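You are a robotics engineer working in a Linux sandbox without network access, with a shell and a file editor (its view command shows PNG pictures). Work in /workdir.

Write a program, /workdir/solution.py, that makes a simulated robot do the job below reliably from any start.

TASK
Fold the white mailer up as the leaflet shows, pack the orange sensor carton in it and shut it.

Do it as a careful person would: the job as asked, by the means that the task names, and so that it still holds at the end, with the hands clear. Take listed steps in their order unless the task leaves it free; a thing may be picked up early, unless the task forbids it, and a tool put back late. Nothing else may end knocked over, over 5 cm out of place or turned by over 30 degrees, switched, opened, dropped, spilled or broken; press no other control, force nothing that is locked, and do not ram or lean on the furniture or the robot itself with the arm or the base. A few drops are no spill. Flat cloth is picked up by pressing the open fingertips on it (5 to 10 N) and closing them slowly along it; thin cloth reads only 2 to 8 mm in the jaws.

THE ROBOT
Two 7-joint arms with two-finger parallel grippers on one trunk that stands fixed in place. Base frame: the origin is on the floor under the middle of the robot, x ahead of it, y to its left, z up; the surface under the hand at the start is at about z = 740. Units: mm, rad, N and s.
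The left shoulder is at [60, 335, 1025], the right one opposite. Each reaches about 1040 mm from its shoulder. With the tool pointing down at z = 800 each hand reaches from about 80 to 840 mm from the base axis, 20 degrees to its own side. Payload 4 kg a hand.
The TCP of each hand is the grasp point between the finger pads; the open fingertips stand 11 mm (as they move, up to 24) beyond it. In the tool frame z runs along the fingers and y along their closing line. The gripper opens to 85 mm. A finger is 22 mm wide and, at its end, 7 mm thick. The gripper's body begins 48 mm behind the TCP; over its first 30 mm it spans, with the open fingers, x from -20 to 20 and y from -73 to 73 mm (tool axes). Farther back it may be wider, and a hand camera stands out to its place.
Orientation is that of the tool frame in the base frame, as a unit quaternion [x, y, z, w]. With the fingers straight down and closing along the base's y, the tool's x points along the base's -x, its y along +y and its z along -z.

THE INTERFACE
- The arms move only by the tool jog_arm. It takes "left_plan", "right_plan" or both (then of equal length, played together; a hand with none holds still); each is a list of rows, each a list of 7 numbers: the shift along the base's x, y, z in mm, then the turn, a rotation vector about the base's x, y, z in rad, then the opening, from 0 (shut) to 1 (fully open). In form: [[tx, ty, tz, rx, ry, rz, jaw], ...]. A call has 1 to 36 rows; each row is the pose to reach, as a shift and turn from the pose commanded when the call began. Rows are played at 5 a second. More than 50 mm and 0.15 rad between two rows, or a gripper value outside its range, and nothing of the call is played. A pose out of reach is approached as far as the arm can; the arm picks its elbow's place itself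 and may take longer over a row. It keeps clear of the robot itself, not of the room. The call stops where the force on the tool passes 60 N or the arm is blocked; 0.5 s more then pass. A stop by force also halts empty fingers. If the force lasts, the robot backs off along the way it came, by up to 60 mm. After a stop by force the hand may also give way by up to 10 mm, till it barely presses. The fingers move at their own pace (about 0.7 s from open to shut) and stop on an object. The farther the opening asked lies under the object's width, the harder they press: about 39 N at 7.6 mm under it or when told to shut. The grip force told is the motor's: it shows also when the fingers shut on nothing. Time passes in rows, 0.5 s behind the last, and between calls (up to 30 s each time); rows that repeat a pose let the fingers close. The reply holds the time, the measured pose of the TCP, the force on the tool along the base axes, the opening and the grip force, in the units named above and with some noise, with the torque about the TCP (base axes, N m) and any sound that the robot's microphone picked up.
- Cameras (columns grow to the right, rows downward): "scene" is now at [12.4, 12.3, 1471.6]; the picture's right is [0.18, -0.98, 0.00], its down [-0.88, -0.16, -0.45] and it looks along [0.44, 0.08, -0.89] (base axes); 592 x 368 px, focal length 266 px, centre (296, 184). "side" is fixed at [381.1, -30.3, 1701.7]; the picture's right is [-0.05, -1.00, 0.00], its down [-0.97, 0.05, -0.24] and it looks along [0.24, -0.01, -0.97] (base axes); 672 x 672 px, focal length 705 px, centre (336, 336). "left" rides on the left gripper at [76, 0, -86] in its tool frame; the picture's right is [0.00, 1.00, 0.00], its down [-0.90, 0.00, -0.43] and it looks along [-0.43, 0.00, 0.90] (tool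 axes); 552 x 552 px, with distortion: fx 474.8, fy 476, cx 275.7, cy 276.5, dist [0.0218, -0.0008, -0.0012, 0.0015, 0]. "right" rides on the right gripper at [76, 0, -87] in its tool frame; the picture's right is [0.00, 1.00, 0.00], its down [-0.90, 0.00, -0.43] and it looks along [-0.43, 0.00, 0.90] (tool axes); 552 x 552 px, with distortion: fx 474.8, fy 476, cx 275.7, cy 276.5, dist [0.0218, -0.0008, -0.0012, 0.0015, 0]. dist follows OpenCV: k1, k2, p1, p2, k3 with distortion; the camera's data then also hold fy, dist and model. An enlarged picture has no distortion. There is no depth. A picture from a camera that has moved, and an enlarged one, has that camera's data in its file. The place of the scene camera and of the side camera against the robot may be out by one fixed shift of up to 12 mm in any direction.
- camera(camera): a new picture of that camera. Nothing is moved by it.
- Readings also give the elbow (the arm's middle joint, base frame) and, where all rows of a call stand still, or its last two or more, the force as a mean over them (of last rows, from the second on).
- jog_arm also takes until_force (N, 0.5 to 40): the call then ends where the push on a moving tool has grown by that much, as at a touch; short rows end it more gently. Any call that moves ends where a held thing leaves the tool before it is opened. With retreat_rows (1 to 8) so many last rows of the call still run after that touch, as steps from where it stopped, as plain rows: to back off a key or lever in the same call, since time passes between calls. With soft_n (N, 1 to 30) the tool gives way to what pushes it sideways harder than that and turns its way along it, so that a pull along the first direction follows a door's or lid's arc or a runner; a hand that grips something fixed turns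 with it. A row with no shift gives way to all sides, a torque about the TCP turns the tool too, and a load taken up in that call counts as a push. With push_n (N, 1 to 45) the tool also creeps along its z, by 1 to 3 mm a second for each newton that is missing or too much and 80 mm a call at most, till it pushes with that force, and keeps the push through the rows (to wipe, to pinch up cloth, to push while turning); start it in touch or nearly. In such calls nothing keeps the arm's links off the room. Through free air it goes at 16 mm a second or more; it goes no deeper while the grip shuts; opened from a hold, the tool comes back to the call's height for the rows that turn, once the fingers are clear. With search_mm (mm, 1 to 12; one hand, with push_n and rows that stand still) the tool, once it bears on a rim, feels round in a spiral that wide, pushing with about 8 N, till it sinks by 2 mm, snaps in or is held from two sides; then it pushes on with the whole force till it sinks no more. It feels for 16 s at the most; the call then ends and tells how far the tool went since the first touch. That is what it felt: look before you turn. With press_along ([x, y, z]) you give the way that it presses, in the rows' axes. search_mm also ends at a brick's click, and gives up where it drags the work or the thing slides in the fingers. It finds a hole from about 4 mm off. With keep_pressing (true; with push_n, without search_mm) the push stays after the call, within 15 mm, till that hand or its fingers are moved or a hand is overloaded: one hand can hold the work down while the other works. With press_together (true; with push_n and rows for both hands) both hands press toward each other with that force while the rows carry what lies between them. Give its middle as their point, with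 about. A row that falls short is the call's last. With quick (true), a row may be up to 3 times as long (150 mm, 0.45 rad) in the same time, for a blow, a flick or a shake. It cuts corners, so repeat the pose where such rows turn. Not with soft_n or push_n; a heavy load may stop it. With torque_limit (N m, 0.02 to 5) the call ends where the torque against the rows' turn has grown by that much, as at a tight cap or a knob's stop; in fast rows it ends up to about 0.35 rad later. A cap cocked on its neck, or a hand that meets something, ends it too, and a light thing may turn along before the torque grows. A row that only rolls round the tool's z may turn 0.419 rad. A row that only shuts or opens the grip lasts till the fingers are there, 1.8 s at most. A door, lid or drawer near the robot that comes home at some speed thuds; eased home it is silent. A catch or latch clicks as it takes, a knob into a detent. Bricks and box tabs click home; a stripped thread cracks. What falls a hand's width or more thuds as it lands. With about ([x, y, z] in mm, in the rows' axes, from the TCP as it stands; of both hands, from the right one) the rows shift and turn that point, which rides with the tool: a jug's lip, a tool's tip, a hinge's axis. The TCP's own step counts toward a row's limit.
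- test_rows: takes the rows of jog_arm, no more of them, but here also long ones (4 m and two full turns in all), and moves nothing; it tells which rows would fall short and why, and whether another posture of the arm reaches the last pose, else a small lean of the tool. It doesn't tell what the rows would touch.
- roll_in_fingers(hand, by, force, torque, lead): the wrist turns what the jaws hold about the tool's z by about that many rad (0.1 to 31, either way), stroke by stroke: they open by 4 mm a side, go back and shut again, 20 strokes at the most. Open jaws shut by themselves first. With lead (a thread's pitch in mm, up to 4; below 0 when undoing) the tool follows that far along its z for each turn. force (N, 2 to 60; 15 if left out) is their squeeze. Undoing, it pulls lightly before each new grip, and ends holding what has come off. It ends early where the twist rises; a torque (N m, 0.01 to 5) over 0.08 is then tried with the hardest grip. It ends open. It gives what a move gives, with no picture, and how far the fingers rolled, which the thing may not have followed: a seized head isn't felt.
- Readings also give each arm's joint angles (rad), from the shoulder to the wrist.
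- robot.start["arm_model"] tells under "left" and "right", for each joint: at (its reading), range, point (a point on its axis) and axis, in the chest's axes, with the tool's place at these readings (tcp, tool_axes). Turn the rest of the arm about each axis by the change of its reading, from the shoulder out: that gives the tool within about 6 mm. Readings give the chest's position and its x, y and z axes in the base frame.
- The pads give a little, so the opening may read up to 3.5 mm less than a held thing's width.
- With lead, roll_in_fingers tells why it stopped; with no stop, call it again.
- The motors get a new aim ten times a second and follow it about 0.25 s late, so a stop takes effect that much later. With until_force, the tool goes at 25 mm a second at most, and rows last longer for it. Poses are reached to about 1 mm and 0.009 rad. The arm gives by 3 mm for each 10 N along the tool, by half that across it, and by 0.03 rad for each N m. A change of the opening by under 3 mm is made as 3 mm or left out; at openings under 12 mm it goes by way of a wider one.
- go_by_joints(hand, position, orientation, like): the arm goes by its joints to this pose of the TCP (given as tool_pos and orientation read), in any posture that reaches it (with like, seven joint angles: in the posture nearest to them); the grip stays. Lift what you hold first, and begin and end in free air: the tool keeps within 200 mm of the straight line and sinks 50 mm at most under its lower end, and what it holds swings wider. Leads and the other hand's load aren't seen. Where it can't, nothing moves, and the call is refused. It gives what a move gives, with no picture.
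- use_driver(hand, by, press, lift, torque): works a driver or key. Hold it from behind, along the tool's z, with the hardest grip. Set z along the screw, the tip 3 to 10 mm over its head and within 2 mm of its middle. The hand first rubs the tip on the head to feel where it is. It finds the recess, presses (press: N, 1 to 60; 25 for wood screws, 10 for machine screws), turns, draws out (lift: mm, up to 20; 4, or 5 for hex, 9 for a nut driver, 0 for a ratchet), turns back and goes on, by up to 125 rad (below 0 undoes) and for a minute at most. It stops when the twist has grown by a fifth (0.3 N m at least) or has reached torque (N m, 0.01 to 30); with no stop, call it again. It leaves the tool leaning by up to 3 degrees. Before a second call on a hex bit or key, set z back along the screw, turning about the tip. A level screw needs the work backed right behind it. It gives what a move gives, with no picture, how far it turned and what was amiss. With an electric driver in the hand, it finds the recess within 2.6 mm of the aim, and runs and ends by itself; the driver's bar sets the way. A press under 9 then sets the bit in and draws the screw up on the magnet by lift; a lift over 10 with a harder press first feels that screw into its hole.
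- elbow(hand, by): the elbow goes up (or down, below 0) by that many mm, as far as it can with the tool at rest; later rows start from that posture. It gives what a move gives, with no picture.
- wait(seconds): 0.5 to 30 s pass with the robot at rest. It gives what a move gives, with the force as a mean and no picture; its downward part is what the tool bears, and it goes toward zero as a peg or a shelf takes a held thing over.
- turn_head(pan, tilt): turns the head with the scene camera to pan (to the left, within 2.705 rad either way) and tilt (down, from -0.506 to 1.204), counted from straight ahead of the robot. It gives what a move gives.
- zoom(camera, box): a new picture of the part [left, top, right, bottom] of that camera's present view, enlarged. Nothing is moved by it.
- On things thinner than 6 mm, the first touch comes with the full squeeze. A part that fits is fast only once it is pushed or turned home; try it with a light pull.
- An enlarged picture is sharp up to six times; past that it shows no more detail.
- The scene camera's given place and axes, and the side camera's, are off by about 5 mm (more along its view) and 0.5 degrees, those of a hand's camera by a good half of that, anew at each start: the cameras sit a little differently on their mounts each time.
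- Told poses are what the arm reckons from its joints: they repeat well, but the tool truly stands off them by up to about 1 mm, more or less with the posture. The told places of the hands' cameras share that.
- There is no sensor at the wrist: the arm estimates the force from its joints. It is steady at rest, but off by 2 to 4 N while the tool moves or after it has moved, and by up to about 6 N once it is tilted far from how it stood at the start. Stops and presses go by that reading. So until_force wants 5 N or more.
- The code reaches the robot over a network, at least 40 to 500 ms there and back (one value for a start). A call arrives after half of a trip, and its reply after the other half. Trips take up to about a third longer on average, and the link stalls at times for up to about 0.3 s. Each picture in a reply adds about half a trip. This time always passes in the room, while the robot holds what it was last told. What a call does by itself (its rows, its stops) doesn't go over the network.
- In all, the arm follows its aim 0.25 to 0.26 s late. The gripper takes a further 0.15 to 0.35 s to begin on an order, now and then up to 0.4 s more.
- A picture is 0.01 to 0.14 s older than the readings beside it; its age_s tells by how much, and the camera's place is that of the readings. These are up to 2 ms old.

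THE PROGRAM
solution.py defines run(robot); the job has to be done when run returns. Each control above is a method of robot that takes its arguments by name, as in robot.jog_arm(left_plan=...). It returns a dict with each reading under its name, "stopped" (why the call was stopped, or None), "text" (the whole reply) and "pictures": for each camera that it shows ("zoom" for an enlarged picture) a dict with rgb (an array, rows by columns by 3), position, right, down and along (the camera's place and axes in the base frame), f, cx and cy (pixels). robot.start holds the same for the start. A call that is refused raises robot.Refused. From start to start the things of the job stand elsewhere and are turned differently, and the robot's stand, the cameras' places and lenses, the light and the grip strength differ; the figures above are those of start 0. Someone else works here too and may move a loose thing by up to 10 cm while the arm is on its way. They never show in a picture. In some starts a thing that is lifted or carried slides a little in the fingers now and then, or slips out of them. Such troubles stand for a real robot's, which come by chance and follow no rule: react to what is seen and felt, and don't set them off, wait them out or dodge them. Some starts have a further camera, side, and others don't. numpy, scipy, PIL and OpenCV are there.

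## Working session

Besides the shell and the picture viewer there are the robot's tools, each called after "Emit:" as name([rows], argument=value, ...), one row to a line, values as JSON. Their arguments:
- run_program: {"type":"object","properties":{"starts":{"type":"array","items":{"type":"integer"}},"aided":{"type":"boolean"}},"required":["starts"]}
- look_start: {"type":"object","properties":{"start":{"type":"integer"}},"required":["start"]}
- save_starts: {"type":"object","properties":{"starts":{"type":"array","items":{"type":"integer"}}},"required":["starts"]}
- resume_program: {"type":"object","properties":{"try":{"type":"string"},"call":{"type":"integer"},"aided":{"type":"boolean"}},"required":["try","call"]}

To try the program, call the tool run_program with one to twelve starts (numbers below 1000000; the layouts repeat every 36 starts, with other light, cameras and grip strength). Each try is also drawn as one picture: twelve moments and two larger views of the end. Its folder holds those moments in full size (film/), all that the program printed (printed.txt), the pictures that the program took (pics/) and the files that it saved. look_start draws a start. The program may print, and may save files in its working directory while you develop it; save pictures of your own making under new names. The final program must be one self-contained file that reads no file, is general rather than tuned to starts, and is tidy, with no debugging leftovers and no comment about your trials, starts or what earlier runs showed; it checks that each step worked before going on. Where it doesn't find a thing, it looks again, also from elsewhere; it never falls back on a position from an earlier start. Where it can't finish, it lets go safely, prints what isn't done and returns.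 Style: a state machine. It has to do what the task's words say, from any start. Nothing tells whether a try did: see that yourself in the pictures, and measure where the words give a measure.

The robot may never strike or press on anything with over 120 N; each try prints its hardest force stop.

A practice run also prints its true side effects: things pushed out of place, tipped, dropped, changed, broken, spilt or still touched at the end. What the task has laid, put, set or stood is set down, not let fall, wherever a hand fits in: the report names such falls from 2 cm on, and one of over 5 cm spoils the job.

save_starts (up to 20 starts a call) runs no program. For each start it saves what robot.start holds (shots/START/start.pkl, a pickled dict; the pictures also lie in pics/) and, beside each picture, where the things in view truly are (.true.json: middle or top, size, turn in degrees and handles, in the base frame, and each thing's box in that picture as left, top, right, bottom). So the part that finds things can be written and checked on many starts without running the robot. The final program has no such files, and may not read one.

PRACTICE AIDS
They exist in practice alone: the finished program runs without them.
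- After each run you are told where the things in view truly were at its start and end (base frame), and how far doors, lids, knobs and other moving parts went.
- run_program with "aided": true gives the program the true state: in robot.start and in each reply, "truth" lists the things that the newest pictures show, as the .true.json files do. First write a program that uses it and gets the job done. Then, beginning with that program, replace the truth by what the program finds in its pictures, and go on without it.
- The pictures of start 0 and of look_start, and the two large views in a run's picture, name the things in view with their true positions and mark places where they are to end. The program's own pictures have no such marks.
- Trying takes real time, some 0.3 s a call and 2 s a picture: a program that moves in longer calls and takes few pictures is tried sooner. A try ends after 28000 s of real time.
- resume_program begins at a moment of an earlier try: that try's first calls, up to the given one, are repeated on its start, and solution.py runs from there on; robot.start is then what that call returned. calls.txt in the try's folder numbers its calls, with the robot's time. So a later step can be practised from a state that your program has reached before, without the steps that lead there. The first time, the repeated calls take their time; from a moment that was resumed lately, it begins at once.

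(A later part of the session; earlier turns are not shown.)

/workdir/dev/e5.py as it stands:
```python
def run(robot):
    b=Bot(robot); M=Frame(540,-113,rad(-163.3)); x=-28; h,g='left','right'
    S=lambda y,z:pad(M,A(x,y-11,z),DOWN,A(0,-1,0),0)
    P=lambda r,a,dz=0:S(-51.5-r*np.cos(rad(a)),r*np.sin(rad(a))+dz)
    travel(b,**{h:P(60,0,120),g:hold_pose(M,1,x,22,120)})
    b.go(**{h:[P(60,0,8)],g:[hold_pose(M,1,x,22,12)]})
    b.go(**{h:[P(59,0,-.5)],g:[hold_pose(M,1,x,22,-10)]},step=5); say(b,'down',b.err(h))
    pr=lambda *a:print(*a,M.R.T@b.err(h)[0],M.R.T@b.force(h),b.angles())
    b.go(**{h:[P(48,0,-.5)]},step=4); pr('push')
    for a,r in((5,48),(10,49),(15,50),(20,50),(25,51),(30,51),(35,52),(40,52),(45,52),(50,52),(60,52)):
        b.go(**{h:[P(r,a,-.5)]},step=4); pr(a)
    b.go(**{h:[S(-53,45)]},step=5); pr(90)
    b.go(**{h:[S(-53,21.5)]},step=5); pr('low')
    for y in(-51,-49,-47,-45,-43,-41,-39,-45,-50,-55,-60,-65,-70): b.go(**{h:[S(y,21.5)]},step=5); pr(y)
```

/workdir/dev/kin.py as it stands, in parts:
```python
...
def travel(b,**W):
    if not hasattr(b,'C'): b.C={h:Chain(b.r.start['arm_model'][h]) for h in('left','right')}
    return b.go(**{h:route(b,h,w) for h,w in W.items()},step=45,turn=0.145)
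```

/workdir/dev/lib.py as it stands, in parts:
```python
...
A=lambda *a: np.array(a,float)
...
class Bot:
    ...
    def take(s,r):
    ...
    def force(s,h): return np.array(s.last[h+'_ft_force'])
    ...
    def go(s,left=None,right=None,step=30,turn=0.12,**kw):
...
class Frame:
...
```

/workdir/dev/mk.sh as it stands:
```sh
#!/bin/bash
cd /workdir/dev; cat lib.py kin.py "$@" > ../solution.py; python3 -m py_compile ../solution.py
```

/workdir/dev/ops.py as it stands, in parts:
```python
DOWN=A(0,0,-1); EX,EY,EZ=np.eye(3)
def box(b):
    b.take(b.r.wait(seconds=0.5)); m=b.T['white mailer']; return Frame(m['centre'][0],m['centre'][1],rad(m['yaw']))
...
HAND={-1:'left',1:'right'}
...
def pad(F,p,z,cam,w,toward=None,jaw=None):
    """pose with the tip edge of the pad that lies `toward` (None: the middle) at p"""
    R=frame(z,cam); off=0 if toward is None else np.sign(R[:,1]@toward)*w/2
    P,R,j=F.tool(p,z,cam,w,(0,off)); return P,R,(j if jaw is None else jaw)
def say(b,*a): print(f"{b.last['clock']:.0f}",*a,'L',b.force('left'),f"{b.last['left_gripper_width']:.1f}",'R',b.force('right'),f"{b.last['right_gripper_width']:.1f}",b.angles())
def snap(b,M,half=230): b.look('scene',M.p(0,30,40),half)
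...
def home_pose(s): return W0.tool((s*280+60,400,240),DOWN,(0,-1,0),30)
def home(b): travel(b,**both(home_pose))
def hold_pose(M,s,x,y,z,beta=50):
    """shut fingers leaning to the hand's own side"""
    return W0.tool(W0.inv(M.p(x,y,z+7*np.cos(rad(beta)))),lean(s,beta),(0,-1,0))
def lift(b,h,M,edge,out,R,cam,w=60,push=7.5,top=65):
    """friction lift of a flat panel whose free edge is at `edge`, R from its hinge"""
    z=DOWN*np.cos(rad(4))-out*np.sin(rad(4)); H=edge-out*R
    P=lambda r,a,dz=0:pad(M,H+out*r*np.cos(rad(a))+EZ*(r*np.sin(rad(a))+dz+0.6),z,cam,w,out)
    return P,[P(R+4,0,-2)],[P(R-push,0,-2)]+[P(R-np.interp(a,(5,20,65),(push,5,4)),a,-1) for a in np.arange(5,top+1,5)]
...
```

Emit:
resume_program(try="runs/018_start0", call=6, aided=true)

```text
start 0: the program ran to its end; ended at 53 s after 31 calls; force stops 0; side effects: mailer is still touched; picture: runs/023_start0/film.png
truly, at the start (base frame, mm): white mailer middle [540.0, -113.0, 741.0], turned -163.0 degrees; orange sensor carton middle [610.0, 83.0, 754.0], turned -105.0 degrees; white mailer inside top [541.0, -116.0, 743.0], turned -163.0 degrees; white mailer left front ear middle [621.0, -8.0, 741.0], turned to -0.0 degrees (shut 90.0, open 0.0); white mailer front wall middle [518.0, -37.0, 741.0], turned to 0.0 degrees (shut 90.0, open 0.0); white mailer right lid wing middle [492.0, -291.0, 741.0], turned to 0.0 degrees (shut 90.0, open 0.0); white mailer right back ear middle [460.0, -218.0, 741.0], turned to 0.0 degrees (shut 90.0, open 0.0); white mailer lid middle [585.0, -263.0, 741.0], turned to -0.0 degrees (shut 90.0, open 0.0); white mailer back wall middle [563.0, -188.0, 741.0], turned to -0.0 degrees (shut 90.0, open 0.0); white mailer right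 outer wall middle [429.0, -146.0, 741.0], turned to -0.0 degrees (shut 90.0, open 0.0); white mailer right front ear middle [415.0, -69.0, 741.0], turned to -0.0 degrees (shut 90.0, open 0.0); white mailer right wall top middle [399.0, -155.0, 741.0], turned to -0.0 degrees (shut 90.0, open 0.0); white mailer tuck flap middle [606.0, -333.0, 741.0], turned to -0.0 degrees (shut 90.0, open 0.0); white mailer right inner wall middle [371.0, -163.0, 741.0], turned to -0.0 degrees (shut 90.0, open 0.0); white mailer left outer wall middle [651.0, -79.0, 741.0], turned to -0.0 degrees (shut 90.0, open 0.0); white mailer left wall top middle [681.0, -71.0, 741.0], turned to -0.0 degrees (shut 90.0, open 0.0)
truly, at the end (base frame, mm): white mailer middle [542.0, -113.0, 741.0], turned -164.0 degrees; orange sensor carton middle [720.0, 170.0, 754.0], turned -90.0 degrees; white mailer inside top [543.0, -117.0, 743.0], turned -164.0 degrees; white mailer front wall middle [519.0, -38.0, 742.0], turned to 0.0 degrees (shut 90.0, open 0.0); white mailer back wall middle [564.0, -189.0, 742.0], turned to 0.3 degrees (shut 90.0, open 0.0); white mailer left front ear middle [623.0, -8.0, 742.0], turned to 0.0 degrees (shut 90.0, open 0.0); white mailer left back ear middle [667.0, -157.0, 742.0], turned to 0.0 degrees (shut 90.0, open 0.0); white mailer left outer wall middle [653.0, -80.0, 742.0], turned to 0.1 degrees (shut 90.0, open 0.0); white mailer lid middle [586.0, -263.0, 742.0], turned to 0.0 degrees (shut 90.0, open 0.0); white mailer left wall top middle [682.0, -71.0, 742.0], turned to -0.0 degrees (shut 90.0, open 0.0); white mailer right back ear middle [461.0, -218.0, 742.0], turned to 0.0 degrees (shut 90.0, open 0.0); white mailer right front ear middle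 [417.0, -69.0, 742.0], turned to -0.0 degrees (shut 90.0, open 0.0); white mailer left lid wing middle [679.0, -236.0, 742.0], turned to 0.0 degrees (shut 90.0, open 0.0); white mailer right outer wall middle [430.0, -146.0, 742.0], turned to 0.0 degrees (shut 90.0, open 0.0); white mailer left inner wall middle [711.0, -63.0, 742.0], turned to -0.0 degrees (shut 90.0, open 0.0); white mailer right lid wing middle [493.0, -291.0, 742.0], turned to -0.0 degrees (shut 90.0, open 0.0)
truly, parts that move: white mailer left front ear turns from 90 (shut) to 0 (open) degrees: -0 at the start, -0 to -0 on the way, 0 at the end; white mailer front wall turns from 90 (shut) to 0 (open) degrees: 0 at the start, 0 to 13.8 on the way, 0 at the end; white mailer right lid wing turns from 90 (shut) to 0 (open) degrees: 0 at the start, 0 to 0 on the way, -0 at the end; white mailer right back ear turns from 90 (shut) to 0 (open) degrees: 0 at the start, 0 to 0 on the way, 0 at the end; white mailer lid turns from 90 (shut) to 0 (open) degrees: -0 at the start, -0.1 to 0.1 on the way, 0 at the end; white mailer back wall turns from 90 (shut) to 0 (open) degrees: -0 at the start, -0 to 1.2 on the way, 0.3 at the end; white mailer right outer wall turns from 90 (shut) to 0 (open) degrees: -0 at the start, -0 to 0.1 on the way, 0 at the end; white mailer right front ear turns from 90 (shut) to 0 (open) degrees: -0 at the start, -0 to -0 on the way, -0 at the end
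25 down (array([0.4, 0.5, 0.5]), array([-0. , -0.3, -0.4])) L [ 0.2  2.3 -0.2] 0.0 R [-2.4 -3.9 20.4] 0.0  @[540.0, -112.0, 741.0] -163.0 t0
push [-2.  -6.6  0.3] [ -0.6 -13.    3.1]  @[541.0, -113.0, 741.0] -164.0 t0
5 [-1.9 -6.6 -1.9] [ -2.5 -11.4  -1.3] fw=2 @[541.0, -113.0, 741.0] -164.0 t0
10 [-1.9 -6.  -2.5] [-3.4 -9.8 -1.7] fw=6 @[541.0, -113.0, 741.0] -164.0 t0
15 [-2.  -5.5 -2.9] [-3.4 -8.4 -2.5] fw=10 @[541.0, -113.0, 742.0] -164.0 t0
20 [-1.7 -5.9 -2.9] [-1.9 -9.  -2.7] fw=12 @[541.0, -113.0, 742.0] -164.0 t1
25 [-1.6 -5.9 -3.4] [ -2.1 -10.9  -3.3] bw=1 fw=14 @[541.0, -113.0, 743.0] -164.0 t1
30 [-0.1 -0.1  0.3] [-0.8 -2.   0.3]  @[541.0, -113.0, 741.0] -164.0 t0
35 [-0.6  0.4  0.4] [-1.8 -0.7 -1.3]  @[541.0, -113.0, 741.0] -164.0 t0
40 [-0.6  0.3  0.4] [-0.9 -1.6 -0.6]  @[541.0, -113.0, 741.0] -164.0 t0
45 [-0.9 -0.   0.4] [-1.  -1.5 -0.2]  @[541.0, -113.0, 741.0] -164.0 t0
50 [-0.7 -0.2  0.3] [-1.9 -2.4 -0.2]  @[541.0, -113.0, 741.0] -164.0 t0
60 [-0.6 -0.  -0.3] [-1.1 -1.9  1. ]  @[541.0, -113.0, 741.0] -164.0 t0
90 [-0.7 -0.2  0.5] [-1.9 -2.6  0.9]  @[541.0, -113.0, 741.0] -164.0 t0
low [-0.9  0.4 -0.4] [-2.7 -1.5  1. ]  @[542.0, -113.0, 741.0] -164.0 t0
-51 [-0.5  0.4  0.3] [-2.2 -2.   1.2]  @[542.0, -113.0, 741.0] -164.0 t0
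-49 [-0.4  0.1  0.8] [-1.1 -1.2  0.2]  @[542.0, -113.0, 741.0] -164.0 t0
-47 [-0.9  0.2  0.7] [ 0.7 -1.6  1.2]  @[542.0, -113.0, 741.0] -164.0 t0
-45 [-0.8  0.   0.1] [-0.6 -1.7  1.6]  @[542.0, -113.0, 741.0] -164.0 t0
-43 [-0.3  0.2  0.4] [-0.4 -0.9  0.2]  @[542.0, -113.0, 741.0] -164.0 t0
-41 [-1.1  0.4  0.4] [-0.8 -1.4  0.2]  @[542.0, -113.0, 741.0] -164.0 t0
-39 [-0.5  0.   0.5] [-2.1 -1.6  0.5]  @[542.0, -113.0, 741.0] -164.0 t0
-45 [-1.   0.1  0.4] [-1.  -0.5 -1. ]  @[542.0, -113.0, 741.0] -164.0 t0
-50 [-0.9  0.9  0.7] [-1.2 -0.2  1. ]  @[542.0, -113.0, 741.0] -164.0 t0
-55 [-1.   0.7  1. ] [-0.3 -1.   0.2]  @[542.0, -113.0, 741.0] -164.0 t0
-60 [-0.9  0.5  0.4] [-1.6 -0.7 -0.7]  @[542.0, -113.0, 741.0] -164.0 t0
-65 [-0.8 -0.3  0.8] [-3.6 -1.5  0.6]  @[542.0, -113.0, 741.0] -164.0 t0
-70 [-0.9  0.9  0.7] [-0.9 -1.1  1.1]  @[542.0, -113.0, 741.0] -164.0 t0
```

```bash
cd /workdir
python3 - <<'E'
s=open('/workdir/dev/e5.py').read()
s=s.replace("22,-10)","22,-17)").replace("P(48,0,-.5)","P(44,0,-.5)").replace("((5,48),(10,49),(15,50),(20,50),(25,51),(30,51),(35,52),(40,52),(45,52),(50,52),(60,52))","((5,44),(10,44),(15,44),(20,44),(25,44),(30,45),(35,46),(40,48),(45,49),(50,50),(60,51))")
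open('/workdir/dev/e5.py','w').write(s)
E
dev/mk.sh ops.py e5.py
```

```text
(no output)
```

Emit:
resume_program(try="runs/018_start0", call=6, aided=true)

```text
start 0: the program ran to its end; ended at 52 s after 31 calls; force stops 0; side effects: mailer is still touched; mailer front is still touched; picture: runs/024_start0/film.png
truly, at the start (base frame, mm): white mailer middle [540.0, -113.0, 741.0], turned -163.0 degrees; orange sensor carton middle [610.0, 83.0, 754.0], turned -105.0 degrees; white mailer inside top [541.0, -116.0, 743.0], turned -163.0 degrees; white mailer left front ear middle [621.0, -8.0, 741.0], turned to -0.0 degrees (shut 90.0, open 0.0); white mailer front wall middle [518.0, -37.0, 741.0], turned to 0.0 degrees (shut 90.0, open 0.0); white mailer right lid wing middle [492.0, -291.0, 741.0], turned to 0.0 degrees (shut 90.0, open 0.0); white mailer right back ear middle [460.0, -218.0, 741.0], turned to 0.0 degrees (shut 90.0, open 0.0); white mailer lid middle [585.0, -263.0, 741.0], turned to -0.0 degrees (shut 90.0, open 0.0); white mailer back wall middle [563.0, -188.0, 741.0], turned to -0.0 degrees (shut 90.0, open 0.0); white mailer right outer wall middle [429.0, -146.0, 741.0], turned to -0.0 degrees (shut 90.0, open 0.0); white mailer right front ear middle [415.0, -69.0, 741.0], turned to -0.0 degrees (shut 90.0, open 0.0); white mailer right wall top middle [399.0, -155.0, 741.0], turned to -0.0 degrees (shut 90.0, open 0.0); white mailer tuck flap middle [606.0, -333.0, 741.0], turned to -0.0 degrees (shut 90.0, open 0.0); white mailer right inner wall middle [371.0, -163.0, 741.0], turned to -0.0 degrees (shut 90.0, open 0.0); white mailer left outer wall middle [651.0, -79.0, 741.0], turned to -0.0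 degrees (shut 90.0, open 0.0); white mailer left wall top middle [681.0, -71.0, 741.0], turned to -0.0 degrees (shut 90.0, open 0.0)
truly, at the end (base frame, mm): white mailer middle [543.0, -114.0, 741.0], turned -164.0 degrees; orange sensor carton middle [720.0, 170.0, 754.0], turned -90.0 degrees; white mailer inside top [544.0, -117.0, 743.0], turned -164.0 degrees; white mailer front wall middle [526.0, -56.0, 767.0], turned to 70.9 degrees (shut 90.0, open 0.0); white mailer back wall middle [565.0, -190.0, 741.0], turned to 0.1 degrees (shut 90.0, open 0.0); white mailer left front ear middle [629.0, -26.0, 766.0], turned to 0.0 degrees (shut 90.0, open 0.0); white mailer left back ear middle [668.0, -158.0, 742.0], turned to 0.1 degrees (shut 90.0, open 0.0); white mailer left outer wall middle [654.0, -81.0, 742.0], turned to 0.3 degrees (shut 90.0, open 0.0); white mailer lid middle [587.0, -264.0, 742.0], turned to -0.0 degrees (shut 90.0, open 0.0); white mailer left wall top middle [684.0, -72.0, 742.0], turned to -0.0 degrees (shut 90.0, open 0.0); white mailer right front ear middle [423.0, -86.0, 766.0], turned to -0.0 degrees (shut 90.0, open 0.0); white mailer right back ear middle [462.0, -218.0, 742.0], turned to 0.0 degrees (shut 90.0, open 0.0); white mailer left lid wing middle [680.0, -237.0, 742.0], turned to -0.0 degrees (shut 90.0, open 0.0); white mailer right outer wall middle [431.0, -146.0, 742.0], turned to 0.0 degrees (shut 90.0, open 0.0); white mailer left inner wall middle [713.0, -64.0, 742.0], turned to -0.0 degrees (shut 90.0, open 0.0); white mailer right lid wing middle [494.0, -292.0, 742.0], turned to -0.0 degrees (shut 90.0, open 0.0)
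truly, parts that move: white mailer left front ear turns from 90 (shut) to 0 (open) degrees: -0 at the start, -0 to -0 on the way, 0 at the end; white mailer front wall turns from 90 (shut) to 0 (open) degrees: 0 at the start, 0 to 113.2 on the way, 70.9 at the end; white mailer right lid wing turns from 90 (shut) to 0 (open) degrees: 0 at the start, 0 to 0 on the way, -0 at the end; white mailer right back ear turns from 90 (shut) to 0 (open) degrees: 0 at the start, 0 to 0 on the way, 0 at the end; white mailer lid turns from 90 (shut) to 0 (open) degrees: -0 at the start, -0 to -0 on the way, -0 at the end; white mailer back wall turns from 90 (shut) to 0 (open) degrees: -0 at the start, -0 to 0.1 on the way, 0.1 at the end; white mailer right outer wall turns from 90 (shut) to 0 (open) degrees: -0 at the start, -0 to -0 on the way, 0 at the end; white mailer right front ear turns from 90 (shut) to 0 (open) degrees: -0 at the start, -0 to -0 on the way, -0 at the end
25 down (array([ 0.5, -0. ,  0.7]), array([-0.1, -0.1, -0.3])) L [ 0.9  2.  -0.2] 0.0 R [-7.8 -6.4 32.6] 0.0  @[540.0, -113.0, 741.0] -163.0 t0
push [ -1.5 -10.4   0.4] [  0.9 -18.6   5.3]  @[541.0, -113.0, 741.0] -163.0 t0
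5 [ -1.8 -10.3  -3.4] [ -1.  -16.1   0.3]  @[541.0, -113.0, 741.0] -164.0 t0
10 [ -1.8 -10.8  -2.9] [ -1.6 -13.9   0. ] fw=4 @[541.0, -113.0, 741.0] -164.0 t0
15 [ -2.1 -10.8  -3.1] [ -2.  -16.2  -0.6] fw=8 @[542.0, -113.0, 741.0] -164.0 t0
20 [ -2.2 -11.4  -3.8] [ -1.5 -15.5  -0.7] fw=12 @[542.0, -113.0, 741.0] -164.0 t0
25 [ -2.5 -11.7  -3.1] [ -2.2 -16.3  -1.7] fw=16 @[542.0, -114.0, 741.0] -164.0 t0
30 [ -2.4 -11.5  -3.3] [ -1.2 -18.5  -0.1] fw=20 @[542.0, -114.0, 741.0] -164.0 t0
35 [ -2.7 -10.5  -1.8] [ -2.5 -16.1   0.9] fw=26 @[542.0, -114.0, 741.0] -164.0 t0
40 [-2.6 -8.4 -0.3] [ -2.2 -13.4   2.7] fw=33 @[542.0, -114.0, 741.0] -164.0 t0
45 [-2.7 -7.5  0.4] [ -1.4 -11.1   2.9] fw=39 @[542.0, -114.0, 741.0] -164.0 t0
50 [-2.6 -6.4  0.8] [ -1.6 -10.4   3.3] fw=44 @[542.0, -114.0, 741.0] -164.0 t0
60 [-2.7 -5.   2. ] [ -2.3 -10.    4.2] fw=56 @[542.0, -114.0, 741.0] -164.0 t0
90 [-2.2  0.2 10.7] [-0.9 -6.3 14.2] fw=89 @[542.0, -114.0, 741.0] -164.0 t0
low [-0.3 -0.5  0.6] [-1.4 -4.   2. ] fw=88 @[542.0, -114.0, 741.0] -164.0 t0
-51 [-0.4 -1.   0.6] [-2.2 -4.7  1.2] fw=90 @[542.0, -114.0, 741.0] -164.0 t0
-49 [-0.4 -2.8  0.6] [-1.5 -6.5  2.9] fw=90 @[542.0, -114.0, 741.0] -164.0 t0
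-47 [-0.4 -3.5  0.7] [-1.5 -8.4  2.1] fw=93 @[543.0, -114.0, 741.0] -164.0 t0
-45 [-0.3 -3.9  0.8] [ 0.1 -9.   2.6] fw=98 @[543.0, -114.0, 741.0] -164.0 t0
-43 [-0.2 -3.9  0.6] [-0.4 -9.7  2.4] fw=102 @[543.0, -114.0, 741.0] -164.0 t0
-41 [-0.4 -4.1  0.2] [ 0.3 -9.9  1.8] fw=108 @[543.0, -114.0, 741.0] -164.0 t0
-39 [-0.4 -4.2 -0.6] [-0.  -9.4  2.1] fw=113 @[543.0, -114.0, 741.0] -164.0 t0
-45 [-0.5 -1.7  0.4] [-2.3 -5.6  2.1] fw=103 @[543.0, -114.0, 741.0] -164.0 t0
-50 [-0.5 -1.1  0.6] [-2.8 -3.8  0.3] fw=92 @[543.0, -114.0, 741.0] -164.0 t0
-55 [-0.   0.2  0.8] [-2.  -2.   0.1] fw=87 @[543.0, -114.0, 741.0] -164.0 t0
-60 [-0.3 -0.2  0.9] [-1.5 -2.4 -0.1] fw=81 @[543.0, -114.0, 741.0] -164.0 t0
-65 [-0.3  0.4  0.1] [-1.4 -2.  -1.1] fw=77 @[543.0, -114.0, 741.0] -164.0 t0
-70 [-0.7  0.   0.7] [-1.7 -2.7 -0.9] fw=71 @[543.0, -114.0, 741.0] -164.0 t0
```

```bash
cd /workdir
python3 - <<'E'
s=open('/workdir/dev/ops.py').read()
s=s[:s.index('def lift(')]
s+='''
def press(b,h,pose,n):
    """sink from just above the card till the hand presses with about n newtons"""
    b.go(**{h:[pose(6)]},step=25); f0=b.force(h)[2]; z=3-n*0.35
    for _ in range(3):
        b.go(**{h:[pose(z)]},step=6); f=b.force(h)[2]-f0
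        if f>0.85*n: break
        z-=min(8,(n-f)*0.55)
    say(b,'press',round(z,1))
def raise_panel(b,h,M,edge,out,R,cam,w=0,n=16,top=90):
    H=edge-out*R
    P=lambda r,a,dz=0:pad(M,H+out*(r*np.cos(rad(a))+11)+EZ*(r*np.sin(rad(a))+dz),DOWN,cam,w)
    b.go(**{h:[P(R+5,0,8)]}); b.go(**{h:[P(R+4,0,-.5)]},step=5); f0=b.force(h); d=7.
    for _ in range(3):
        b.go(**{h:[P(R-d,0,-.5)]},step=5); f=(b.force(h)-f0)@M.R@out; say(b,'push',d,round(f,1))
        if f>0.88*n: break
        d+=min(6,(n-f)*0.6)
    arc=[P(R-d*np.interp(a,(30,60,90),(1,.5,.35)),a,-.5) for a in np.arange(5,top+1,5)]
    b.go(**{h:arc[:7]},step=6); say(b,'arc'); b.go(**{h:arc[7:]},step=6); say(b,'arc')
    b.go(**{h:[P(R+15,top)]},step=8); say(b,'off')
def over(M,edge,out,cam,w=0,z=120): return pad(M,edge+out*16+EZ*z,DOWN,cam,w)
def front_wall(b,M,s):
    h,g=HAND[s],HAND[-s]; x=28; edge=A(x,-106.7,0); cam=-EY
    hold=lambda z:hold_pose(M,-s,x,24,z)
    travel(b,**{h:over(M,edge,-EY,cam),g:hold(120)}); press(b,g,hold,32)
    raise_panel(b,h,M,edge,-EY,55.2,cam)
    S=lambda y,z:pad(M,A(x,y-11,z),DOWN,cam,0)
    T=lambda a,r=44:S(-51.5-r*np.cos(rad(a))-1.5*np.sin(rad(a)),1.5+r*np.sin(rad(a))-1.5*np.cos(rad(a)))
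    b.go(**{h:[S(-105,70),S(-105,28)]}); b.go(**{h:[S(-75,36)]+[T(a) for a in(90,105,120,130,137)]},step=8); say(b,137)
    for a in(141,145): b.go(**{h:[T(a)]}); say(b,a)
    b.take(b.r.wait(seconds=9)); say(b,'held')
    b.go(**{h:[T(a) for a in(130,115,100,85)]+[S(-75,44),S(-75,120)]},step=12); say(b,'free')
    b.go(**{g:[hold(10),hold(120)]})
def steer(b,h,M,N,cam):
    Q=lambda F,w=3,jaw=0,z=30:pad(F,A(-28*cam[0],-53,z),DOWN,cam,w,None,jaw)
    travel(b,**{h:Q(M,50,None,120)}); b.go(**{h:[Q(M,50,None,38),Q(M,20,None,33),Q(M),Q(M)]},step=15); say(b,'pinch')
    Fs=[Frame(*(M.o+(N.o-M.o)*t)[:2],M.yaw+(N.yaw-M.yaw)*t) for t in np.arange(1,13)/12]
    b.go(**{h:[Q(F) for F in Fs]},step=15,turn=0.08); say(b,'moved')
    b.go(**{h:[Q(N,40,None,36)]*3+[Q(N,40,None,120)]}); say(b,'free')
def back_wall(b,M,s):
    h,g=HAND[s],HAND[-s]; x=0; edge=A(x,255,0)
    hold=lambda z:hold_pose(M,-s,x,15,z)
    travel(b,**{h:over(M,edge,EY,-EY),g:hold(120)}); press(b,g,hold,32)
    raise_panel(b,h,M,edge,EY,48.9,-EY)
    cam=A(-s,0,0)
    Q=lambda a,r,w=3,jaw=0,dz=0,dy=0:pad(M,A(x,51.5+r*np.cos(rad(a))+dy,1.5+r*np.sin(rad(a))+6+dz),DOWN,cam,w,None,jaw)
    travel(b,**{h:Q(0,154.6,70,None,70,12)}); b.go(**{h:[Q(0,154.6,70,None,8,12),Q(0,154.6,40,None,4,4),Q(0,154.6),Q(0,154.6)]},step=12); say(b,'pinch')
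    for A_ in((0,5,10),(15,20,25),(30,40,50),(60,70,80),(90,100)):
        b.go(**{h:[Q(a,154.6+np.interp(a,(30,60),(4,1))) for a in A_]},step=12); say(b,A_[-1])
    snap(b,M)
    b.go(**{h:[Q(80,155),Q(60,155),Q(60,155,60,None,4),Q(60,155,60,None,4),Q(60,155,60,None,70)]}); say(b,'free')
    b.go(**{g:[hold(10),hold(120)]})
'''
open('/workdir/dev/ops.py','w').write(s)
E
cat > dev/e4.py <<'E'
def run(robot):
    b=Bot(robot); M=box(b)
    front_wall(b,M,-1); travel(b,right=home_pose(1))
    steer(b,'left',box(b),Frame(440,-100,rad(-90)),A(-1,0,0))
    home(b); M=box(b); snap(b,M); say(b)
    back_wall(b,M,1)
    home(b); M=box(b); snap(b,M); say(b)
E
dev/mk.sh ops.py e4.py
```

```text
(no output)
```

Emit:
resume_program(try="runs/018_start0", call=6, aided=true)

```text
start 0: the program ran to its end; ended at 136 s after 56 calls; force stops 1, the hardest at 60 N; side effects: none; picture: runs/025_start0/film.png
truly, at the start (base frame, mm): white mailer middle [540.0, -113.0, 741.0], turned -163.0 degrees; orange sensor carton middle [610.0, 83.0, 754.0], turned -105.0 degrees; white mailer inside top [541.0, -116.0, 743.0], turned -163.0 degrees; white mailer left front ear middle [621.0, -8.0, 741.0], turned to -0.0 degrees (shut 90.0, open 0.0); white mailer front wall middle [518.0, -37.0, 741.0], turned to 0.0 degrees (shut 90.0, open 0.0); white mailer right lid wing middle [492.0, -291.0, 741.0], turned to 0.0 degrees (shut 90.0, open 0.0); white mailer right back ear middle [460.0, -218.0, 741.0], turned to 0.0 degrees (shut 90.0, open 0.0); white mailer lid middle [585.0, -263.0, 741.0], turned to -0.0 degrees (shut 90.0, open 0.0); white mailer back wall middle [563.0, -188.0, 741.0], turned to -0.0 degrees (shut 90.0, open 0.0); white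 mailer right outer wall middle [429.0, -146.0, 741.0], turned to -0.0 degrees (shut 90.0, open 0.0); white mailer right front ear middle [415.0, -69.0, 741.0], turned to -0.0 degrees (shut 90.0, open 0.0); white mailer right wall top middle [399.0, -155.0, 741.0], turned to -0.0 degrees (shut 90.0, open 0.0); white mailer tuck flap middle [606.0, -333.0, 741.0], turned to -0.0 degrees (shut 90.0, open 0.0); white mailer right inner wall middle [371.0, -163.0, 741.0], turned to -0.0 degrees (shut 90.0, open 0.0); white mailer left outer wall middle [651.0, -79.0, 741.0], turned to -0.0 degrees (shut 90.0, open 0.0); white mailer left wall top middle [681.0, -71.0, 741.0], turned to -0.0 degrees (shut 90.0, open 0.0)
truly, at the end (base frame, mm): white mailer middle [418.0, -105.0, 742.0], turned -91.0 degrees; orange sensor carton middle [720.0, 170.0, 754.0], turned -90.0 degrees; white mailer inside top [422.0, -105.0, 743.0], turned -91.0 degrees; white mailer right inner wall middle [414.0, -282.0, 742.0], turned to -0.0 degrees (shut 90.0, open 0.0); white mailer right front ear middle [361.0, -211.0, 767.0], turned to -0.4 degrees (shut 90.0, open 0.0); white mailer right wall top middle [415.0, -252.0, 742.0], turned to -0.0 degrees (shut 90.0, open 0.0); white mailer right outer wall middle [416.0, -221.0, 742.0], turned to 0.2 degrees (shut 90.0, open 0.0); white mailer right back ear middle [494.0, -214.0, 742.0], turned to 0.6 degrees (shut 90.0, open 0.0); white mailer left inner wall middle [422.0, 72.0, 742.0], turned to -0.0 degrees (shut 90.0, open 0.0); blue patch lead middle [512.0, -463.0, 742.0]; white mailer left wall top middle [422.0, 42.0, 742.0], turned to -0.0 degrees (shut 90.0, open 0.0); white mailer left front ear middle [366.0, 4.0, 767.0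], turned to -0.4 degrees (shut 90.0, open 0.0); white mailer right lid wing middle [573.0, -205.0, 742.0], turned to 0.6 degrees (shut 90.0, open 0.0); white mailer left outer wall middle [421.0, 11.0, 742.0], turned to 0.1 degrees (shut 90.0, open 0.0); white mailer front wall middle [363.0, -104.0, 768.0], turned to 82.5 degrees (shut 90.0, open 0.0); blue plug middle [614.0, -440.0, 746.0], turned -90.0 degrees
truly, parts that move: white mailer left front ear turns from 90 (shut) to 0 (open) degrees: -0 at the start, -11.2 to -0 on the way, -0.4 at the end; white mailer front wall turns from 90 (shut) to 0 (open) degrees: 0 at the start, 0 to 140.1 on the way, 82.5 at the end; white mailer right lid wing turns from 90 (shut) to 0 (open) degrees: 0 at the start, 0 to 0.7 on the way, 0.6 at the end; white mailer right back ear turns from 90 (shut) to 0 (open) degrees: 0 at the start, 0 to 0.6 on the way, 0.6 at the end; white mailer lid turns from 90 (shut) to 0 (open) degrees: -0 at the start, -0 to 7.9 on the way, 0 at the end; white mailer back wall turns from 90 (shut) to 0 (open) degrees: -0 at the start, -0 to 1 on the way, 0 at the end; white mailer right outer wall turns from 90 (shut) to 0 (open) degrees: -0 at the start, -0 to 0.4 on the way, 0.2 at the end; white mailer right front ear turns from 90 (shut) to 0 (open) degrees: -0 at the start, -11.2 to -0 on the way, -0.4 at the end
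t0
58 free L [0.7 1.7 0.5] 0.0 R [-1.9 -5.8 33.7] 0.0 fw=83 @[543.0, -113.0, 741.0] -164.0 t0
71 pinch L [2.4 1.5 1.5] 2.9 R [-0.6  0.6  0.9] 29.9 fw=90 @[541.0, -114.0, 742.0] -164.0 t0
76 moved L [1.  2.7 0.3] 2.9 R [-0.6  0.8  0.9] 29.9 fw=90 @[439.0, -102.0, 742.0] -90.0 t0
78 free L [ 1.4  2.1 -0.4] 40.0 R [-0.7  0.3  0.7] 29.9 fw=83 @[439.0, -101.0, 742.0] -90.0 t0
88 L [0.  2.6 0.4] 29.9 R [ 0.  -0.1  1.7] 29.9 fw=83 @[439.0, -101.0, 742.0] -90.0 t0
96 press -16.2 L [-6.2  9.  31.4] 0.0 R [-0.8 -1.1  0.3] 0.0 fw=83 @[439.0, -102.0, 741.0] -90.0 t0
100 push 7.0 11.3 L [-5.7  7.2 30.6] 0.0 R [12.2  2.5 -0.4] 0.0 fw=83 lid=1 @[439.0, -102.0, 741.0] -91.0 t0
101 push 9.82 13.8 L [-4.9  7.7 30.8] 0.0 R [14.7  0.4  0.4] 0.0 fw=83 lid=1 @[438.0, -103.0, 741.0] -91.0 t0
102 push 11.14 16.2 L [-5.1  7.2 31. ] 0.0 R [17.1  1.9  0.9] 0.0 fw=83 lid=1 @[438.0, -103.0, 741.0] -91.0 t0
104 arc L [-6.2  6.5 31.1] 0.0 R [19.7  0.6  1.7] 0.0 bw=1 fw=83 lid=8 tf=5 @[436.0, -103.0, 741.0] -91.0 t0
108 arc L [-6.   6.2 30.8] 0.0 R [ 1.3 -0.2  1.5] 0.0 fw=83 tf=17 @[436.0, -103.0, 741.0] -91.0 t0
109 off L [-6.   6.  30.7] 0.0 R [-0.7  0.2 -0.6] 0.0 fw=83 tf=17 @[436.0, -103.0, 741.0] -91.0 t0
  STOP stopped in row 9 (left hand): the force on the tool passed its limit at 60 N (the readings
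116 pinch L [0.6 0.1 6. ] 1.2 R [ 0.1 -0.5  0.5] 0.0 fw=82 rbe=1 rlw=1 tf=18 @[418.0, -105.0, 741.0] -91.0 t0
  NOTE ['stops so far: 1, the hardest at 60 N']
117 10 L [0.9 0.8 4.1] 0.0 R [0.2 0.1 0.5] 0.0 fw=82 rbe=1 rlw=1 tf=18 @[418.0, -105.0, 741.0] -91.0 t0
  NOTE ['stops so far: 1, the hardest at 60 N']
119 25 L [1.  1.  4.5] 0.0 R [-0.1  0.   0.7] 0.0 fw=82 rbe=1 tf=18 @[418.0, -105.0, 741.0] -91.0 t0
  NOTE ['stops so far: 1, the hardest at 60 N']
122 50 L [1.1 1.1 4.7] 0.0 R [ 0.5 -0.2  0.1] 0.0 fw=82 rbe=1 tf=18 @[418.0, -105.0, 741.0] -91.0 t0
  NOTE ['stops so far: 1, the hardest at 60 N']
124 80 L [1.  1.1 4.7] 0.0 R [ 1.8 -0.3  0.8] 0.0 fw=82 rbe=1 rlw=1 @[418.0, -105.0, 741.0] -91.0 t0
  NOTE ['stops so far: 1, the hardest at 60 N']
126 100 L [1.  1.1 4.7] 0.0 R [ 1.4 -0.1  1.1] 0.0 fw=82 rbe=1 rlw=1 @[418.0, -105.0, 741.0] -91.0 t0
  NOTE ['stops so far: 1, the hardest at 60 N']
129 free L [1.2 1.2 4.9] 0.0 R [ 0.3 -0.9  0. ] 60.0 fw=82 rbe=1 rlw=1 @[418.0, -105.0, 741.0] -91.0 t0
  NOTE ['stops so far: 1, the hardest at 60 N']
  NOTE ['stops so far: 1, the hardest at 60 N']
136 L [1.1 1.6 0.6] 29.9 R [1.  0.6 1.3] 29.9 fw=82 rbe=1 rlw=1 @[418.0, -105.0, 742.0] -91.0 t0
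```

```bash
cd /workdir && head -20 runs/025_start0/printed.txt; cat runs/025_start0/calls.txt | tr '\n' ';'
```

```text
27 press -16.2 L [1.4 2.  0.4] 0.0 R [-5.3 -5.8 34.2] 0.0  @[540.0, -112.0, 741.0] -163.0 t0
31 push 7.0 11.1 L [-4.5 13.4  4. ] 0.0 R [-4.7 -5.7 33.8] 0.0  @[540.0, -112.0, 741.0] -163.0 t0
32 push 9.958011290754836 16.2 L [-7.4 17.9  5.6] 0.0 R [-4.  -6.4 33.7] 0.0  @[541.0, -113.0, 741.0] -163.0 t0
34 arc L [-3.9 17.9  1.1] 0.0 R [-3.2 -6.9 34. ] 0.0 fw=26 @[542.0, -114.0, 741.0] -164.0 t0
36 arc L [-0.2  5.2  6.2] 0.0 R [-2.9 -6.7 34.1] 0.0 fw=91 @[542.0, -114.0, 741.0] -164.0 t0
38 off L [ 0.6  2.6 -0.5] 0.0 R [-2.9 -6.6 34.2] 0.0 fw=44 @[542.0, -114.0, 741.0] -164.0 t0
43 137 L [-1.7  6.4  3.7] 0.0 R [-2.6 -6.4 34.1] 0.0 fw=134 @[542.0, -114.0, 741.0] -164.0 t0
44 141 L [-2.2  7.4  4.3] 0.0 R [-2.5 -6.4 34. ] 0.0 fw=136 lfe=-3 rfe=-3 @[542.0, -114.0, 741.0] -164.0 t0
44 145 L [-4.8  8.6  6.4] 0.0 R [-2.4 -6.3 33.9] 0.0 fw=140 lfe=-9 rfe=-9 @[542.0, -114.0, 741.0] -164.0 t0
54 held L [-2.4  7.4  5.1] 0.0 R [-1.9 -6.1 33.7] 0.0 fw=140 lfe=-11 rfe=-11 @[543.0, -114.0, 741.0] -164.0 t0
58 free L [0.7 1.7 0.5] 0.0 R [-1.9 -5.8 33.7] 0.0 fw=83 @[543.0, -113.0, 741.0] -164.0 t0
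71 pinch L [2.4 1.5 1.5] 2.9 R [-0.6  0.6  0.9] 29.9 fw=90 @[541.0, -114.0, 742.0] -164.0 t0
76 moved L [1.  2.7 0.3] 2.9 R [-0.6  0.8  0.9] 29.9 fw=90 @[439.0, -102.0, 742.0] -90.0 t0
78 free L [ 1.4  2.1 -0.4] 40.0 R [-0.7  0.3  0.7] 29.9 fw=83 @[439.0, -101.0, 742.0] -90.0 t0
88 L [0.  2.6 0.4] 29.9 R [ 0.  -0.1  1.7] 29.9 fw=83 @[439.0, -101.0, 742.0] -90.0 t0
96 press -16.2 L [-6.2  9.  31.4] 0.0 R [-0.8 -1.1  0.3] 0.0 fw=83 @[439.0, -102.0, 741.0] -90.0 t0
100 push 7.0 11.3 L [-5.7  7.2 30.6] 0.0 R [12.2  2.5 -0.4] 0.0 fw=83 lid=1 @[439.0, -102.0, 741.0] -91.0 t0
101 push 9.82 13.8 L [-4.9  7.7 30.8] 0.0 R [14.7  0.4  0.4] 0.0 fw=83 lid=1 @[438.0, -103.0, 741.0] -91.0 t0
102 push 11.14 16.2 L [-5.1  7.2 31. ] 0.0 R [17.1  1.9  0.9] 0.0 fw=83 lid=1 @[438.0, -103.0, 741.0] -91.0 t0
104 arc L [-6.2  6.5 31.1] 0.0 R [19.7  0.6  1.7] 0.0 bw=1 fw=83 lid=8 tf=5 @[436.0, -103.0, 741.0] -91.0 t0
1 1.1 s wait;2 5.0 s jog_arm;3 8.7 s jog_arm;4 12.1 s jog_arm;5 14.0 s jog_arm;6 15.4 s jog_arm;7 16.6 s wait;8 21.4 s jog_arm;9 23.1 s jog_arm;10 24.8 s jog_arm;11 26.0 s jog_arm;12 27.0 s jog_arm;13 28.5 s jog_arm;14 29.5 s jog_arm;15 30.8 s jog_arm;16 31.6 s jog_arm;17 33.7 s jog_arm;18 36.5 s jog_arm;19 37.8 s jog_arm;20 39.4 s jog_arm;21 42.6 s jog_arm;22 43.5 s jog_arm;23 44.3 s jog_arm;24 54.0 s wait;25 58.0 s jog_arm;26 59.6 s jog_arm;27 61.9 s jog_arm;28 63.0 s wait;29 67.7 s jog_arm;30 70.6 s jog_arm;31 76.0 s jog_arm;32 77.9 s jog_arm;33 83.0 s jog_arm;34 86.8 s jog_arm;35 88.0 s wait;36 88.1 s camera;37 88.4 s zoom;38 92.4 s jog_arm;39 94.2 s jog_arm;40 95.5 s jog_arm;41 96.5 s jog_arm;42 98.1 s jog_arm;43 99.2 s jog_arm;44 100.4 s jog_arm;45 101.3 s jog_arm;46 102.1 s jog_arm;47 104.2 s jog_arm;48 107.8 s jog_arm;49 109.0 s jog_arm;50 112.9 s jog_arm;51 115.5 s jog_arm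;52 117.2 s jog_arm;53 119.2 s jog_arm;54 121.5 s jog_arm;55 124.0 s jog_arm;56 126.5 s jog_arm;57 126.7 s zoom;58 129.2 s jog_arm;59 130.9 s jog_arm;60 134.8 s jog_arm;61 135.9 s wait;62 136.1 s zoom;
```

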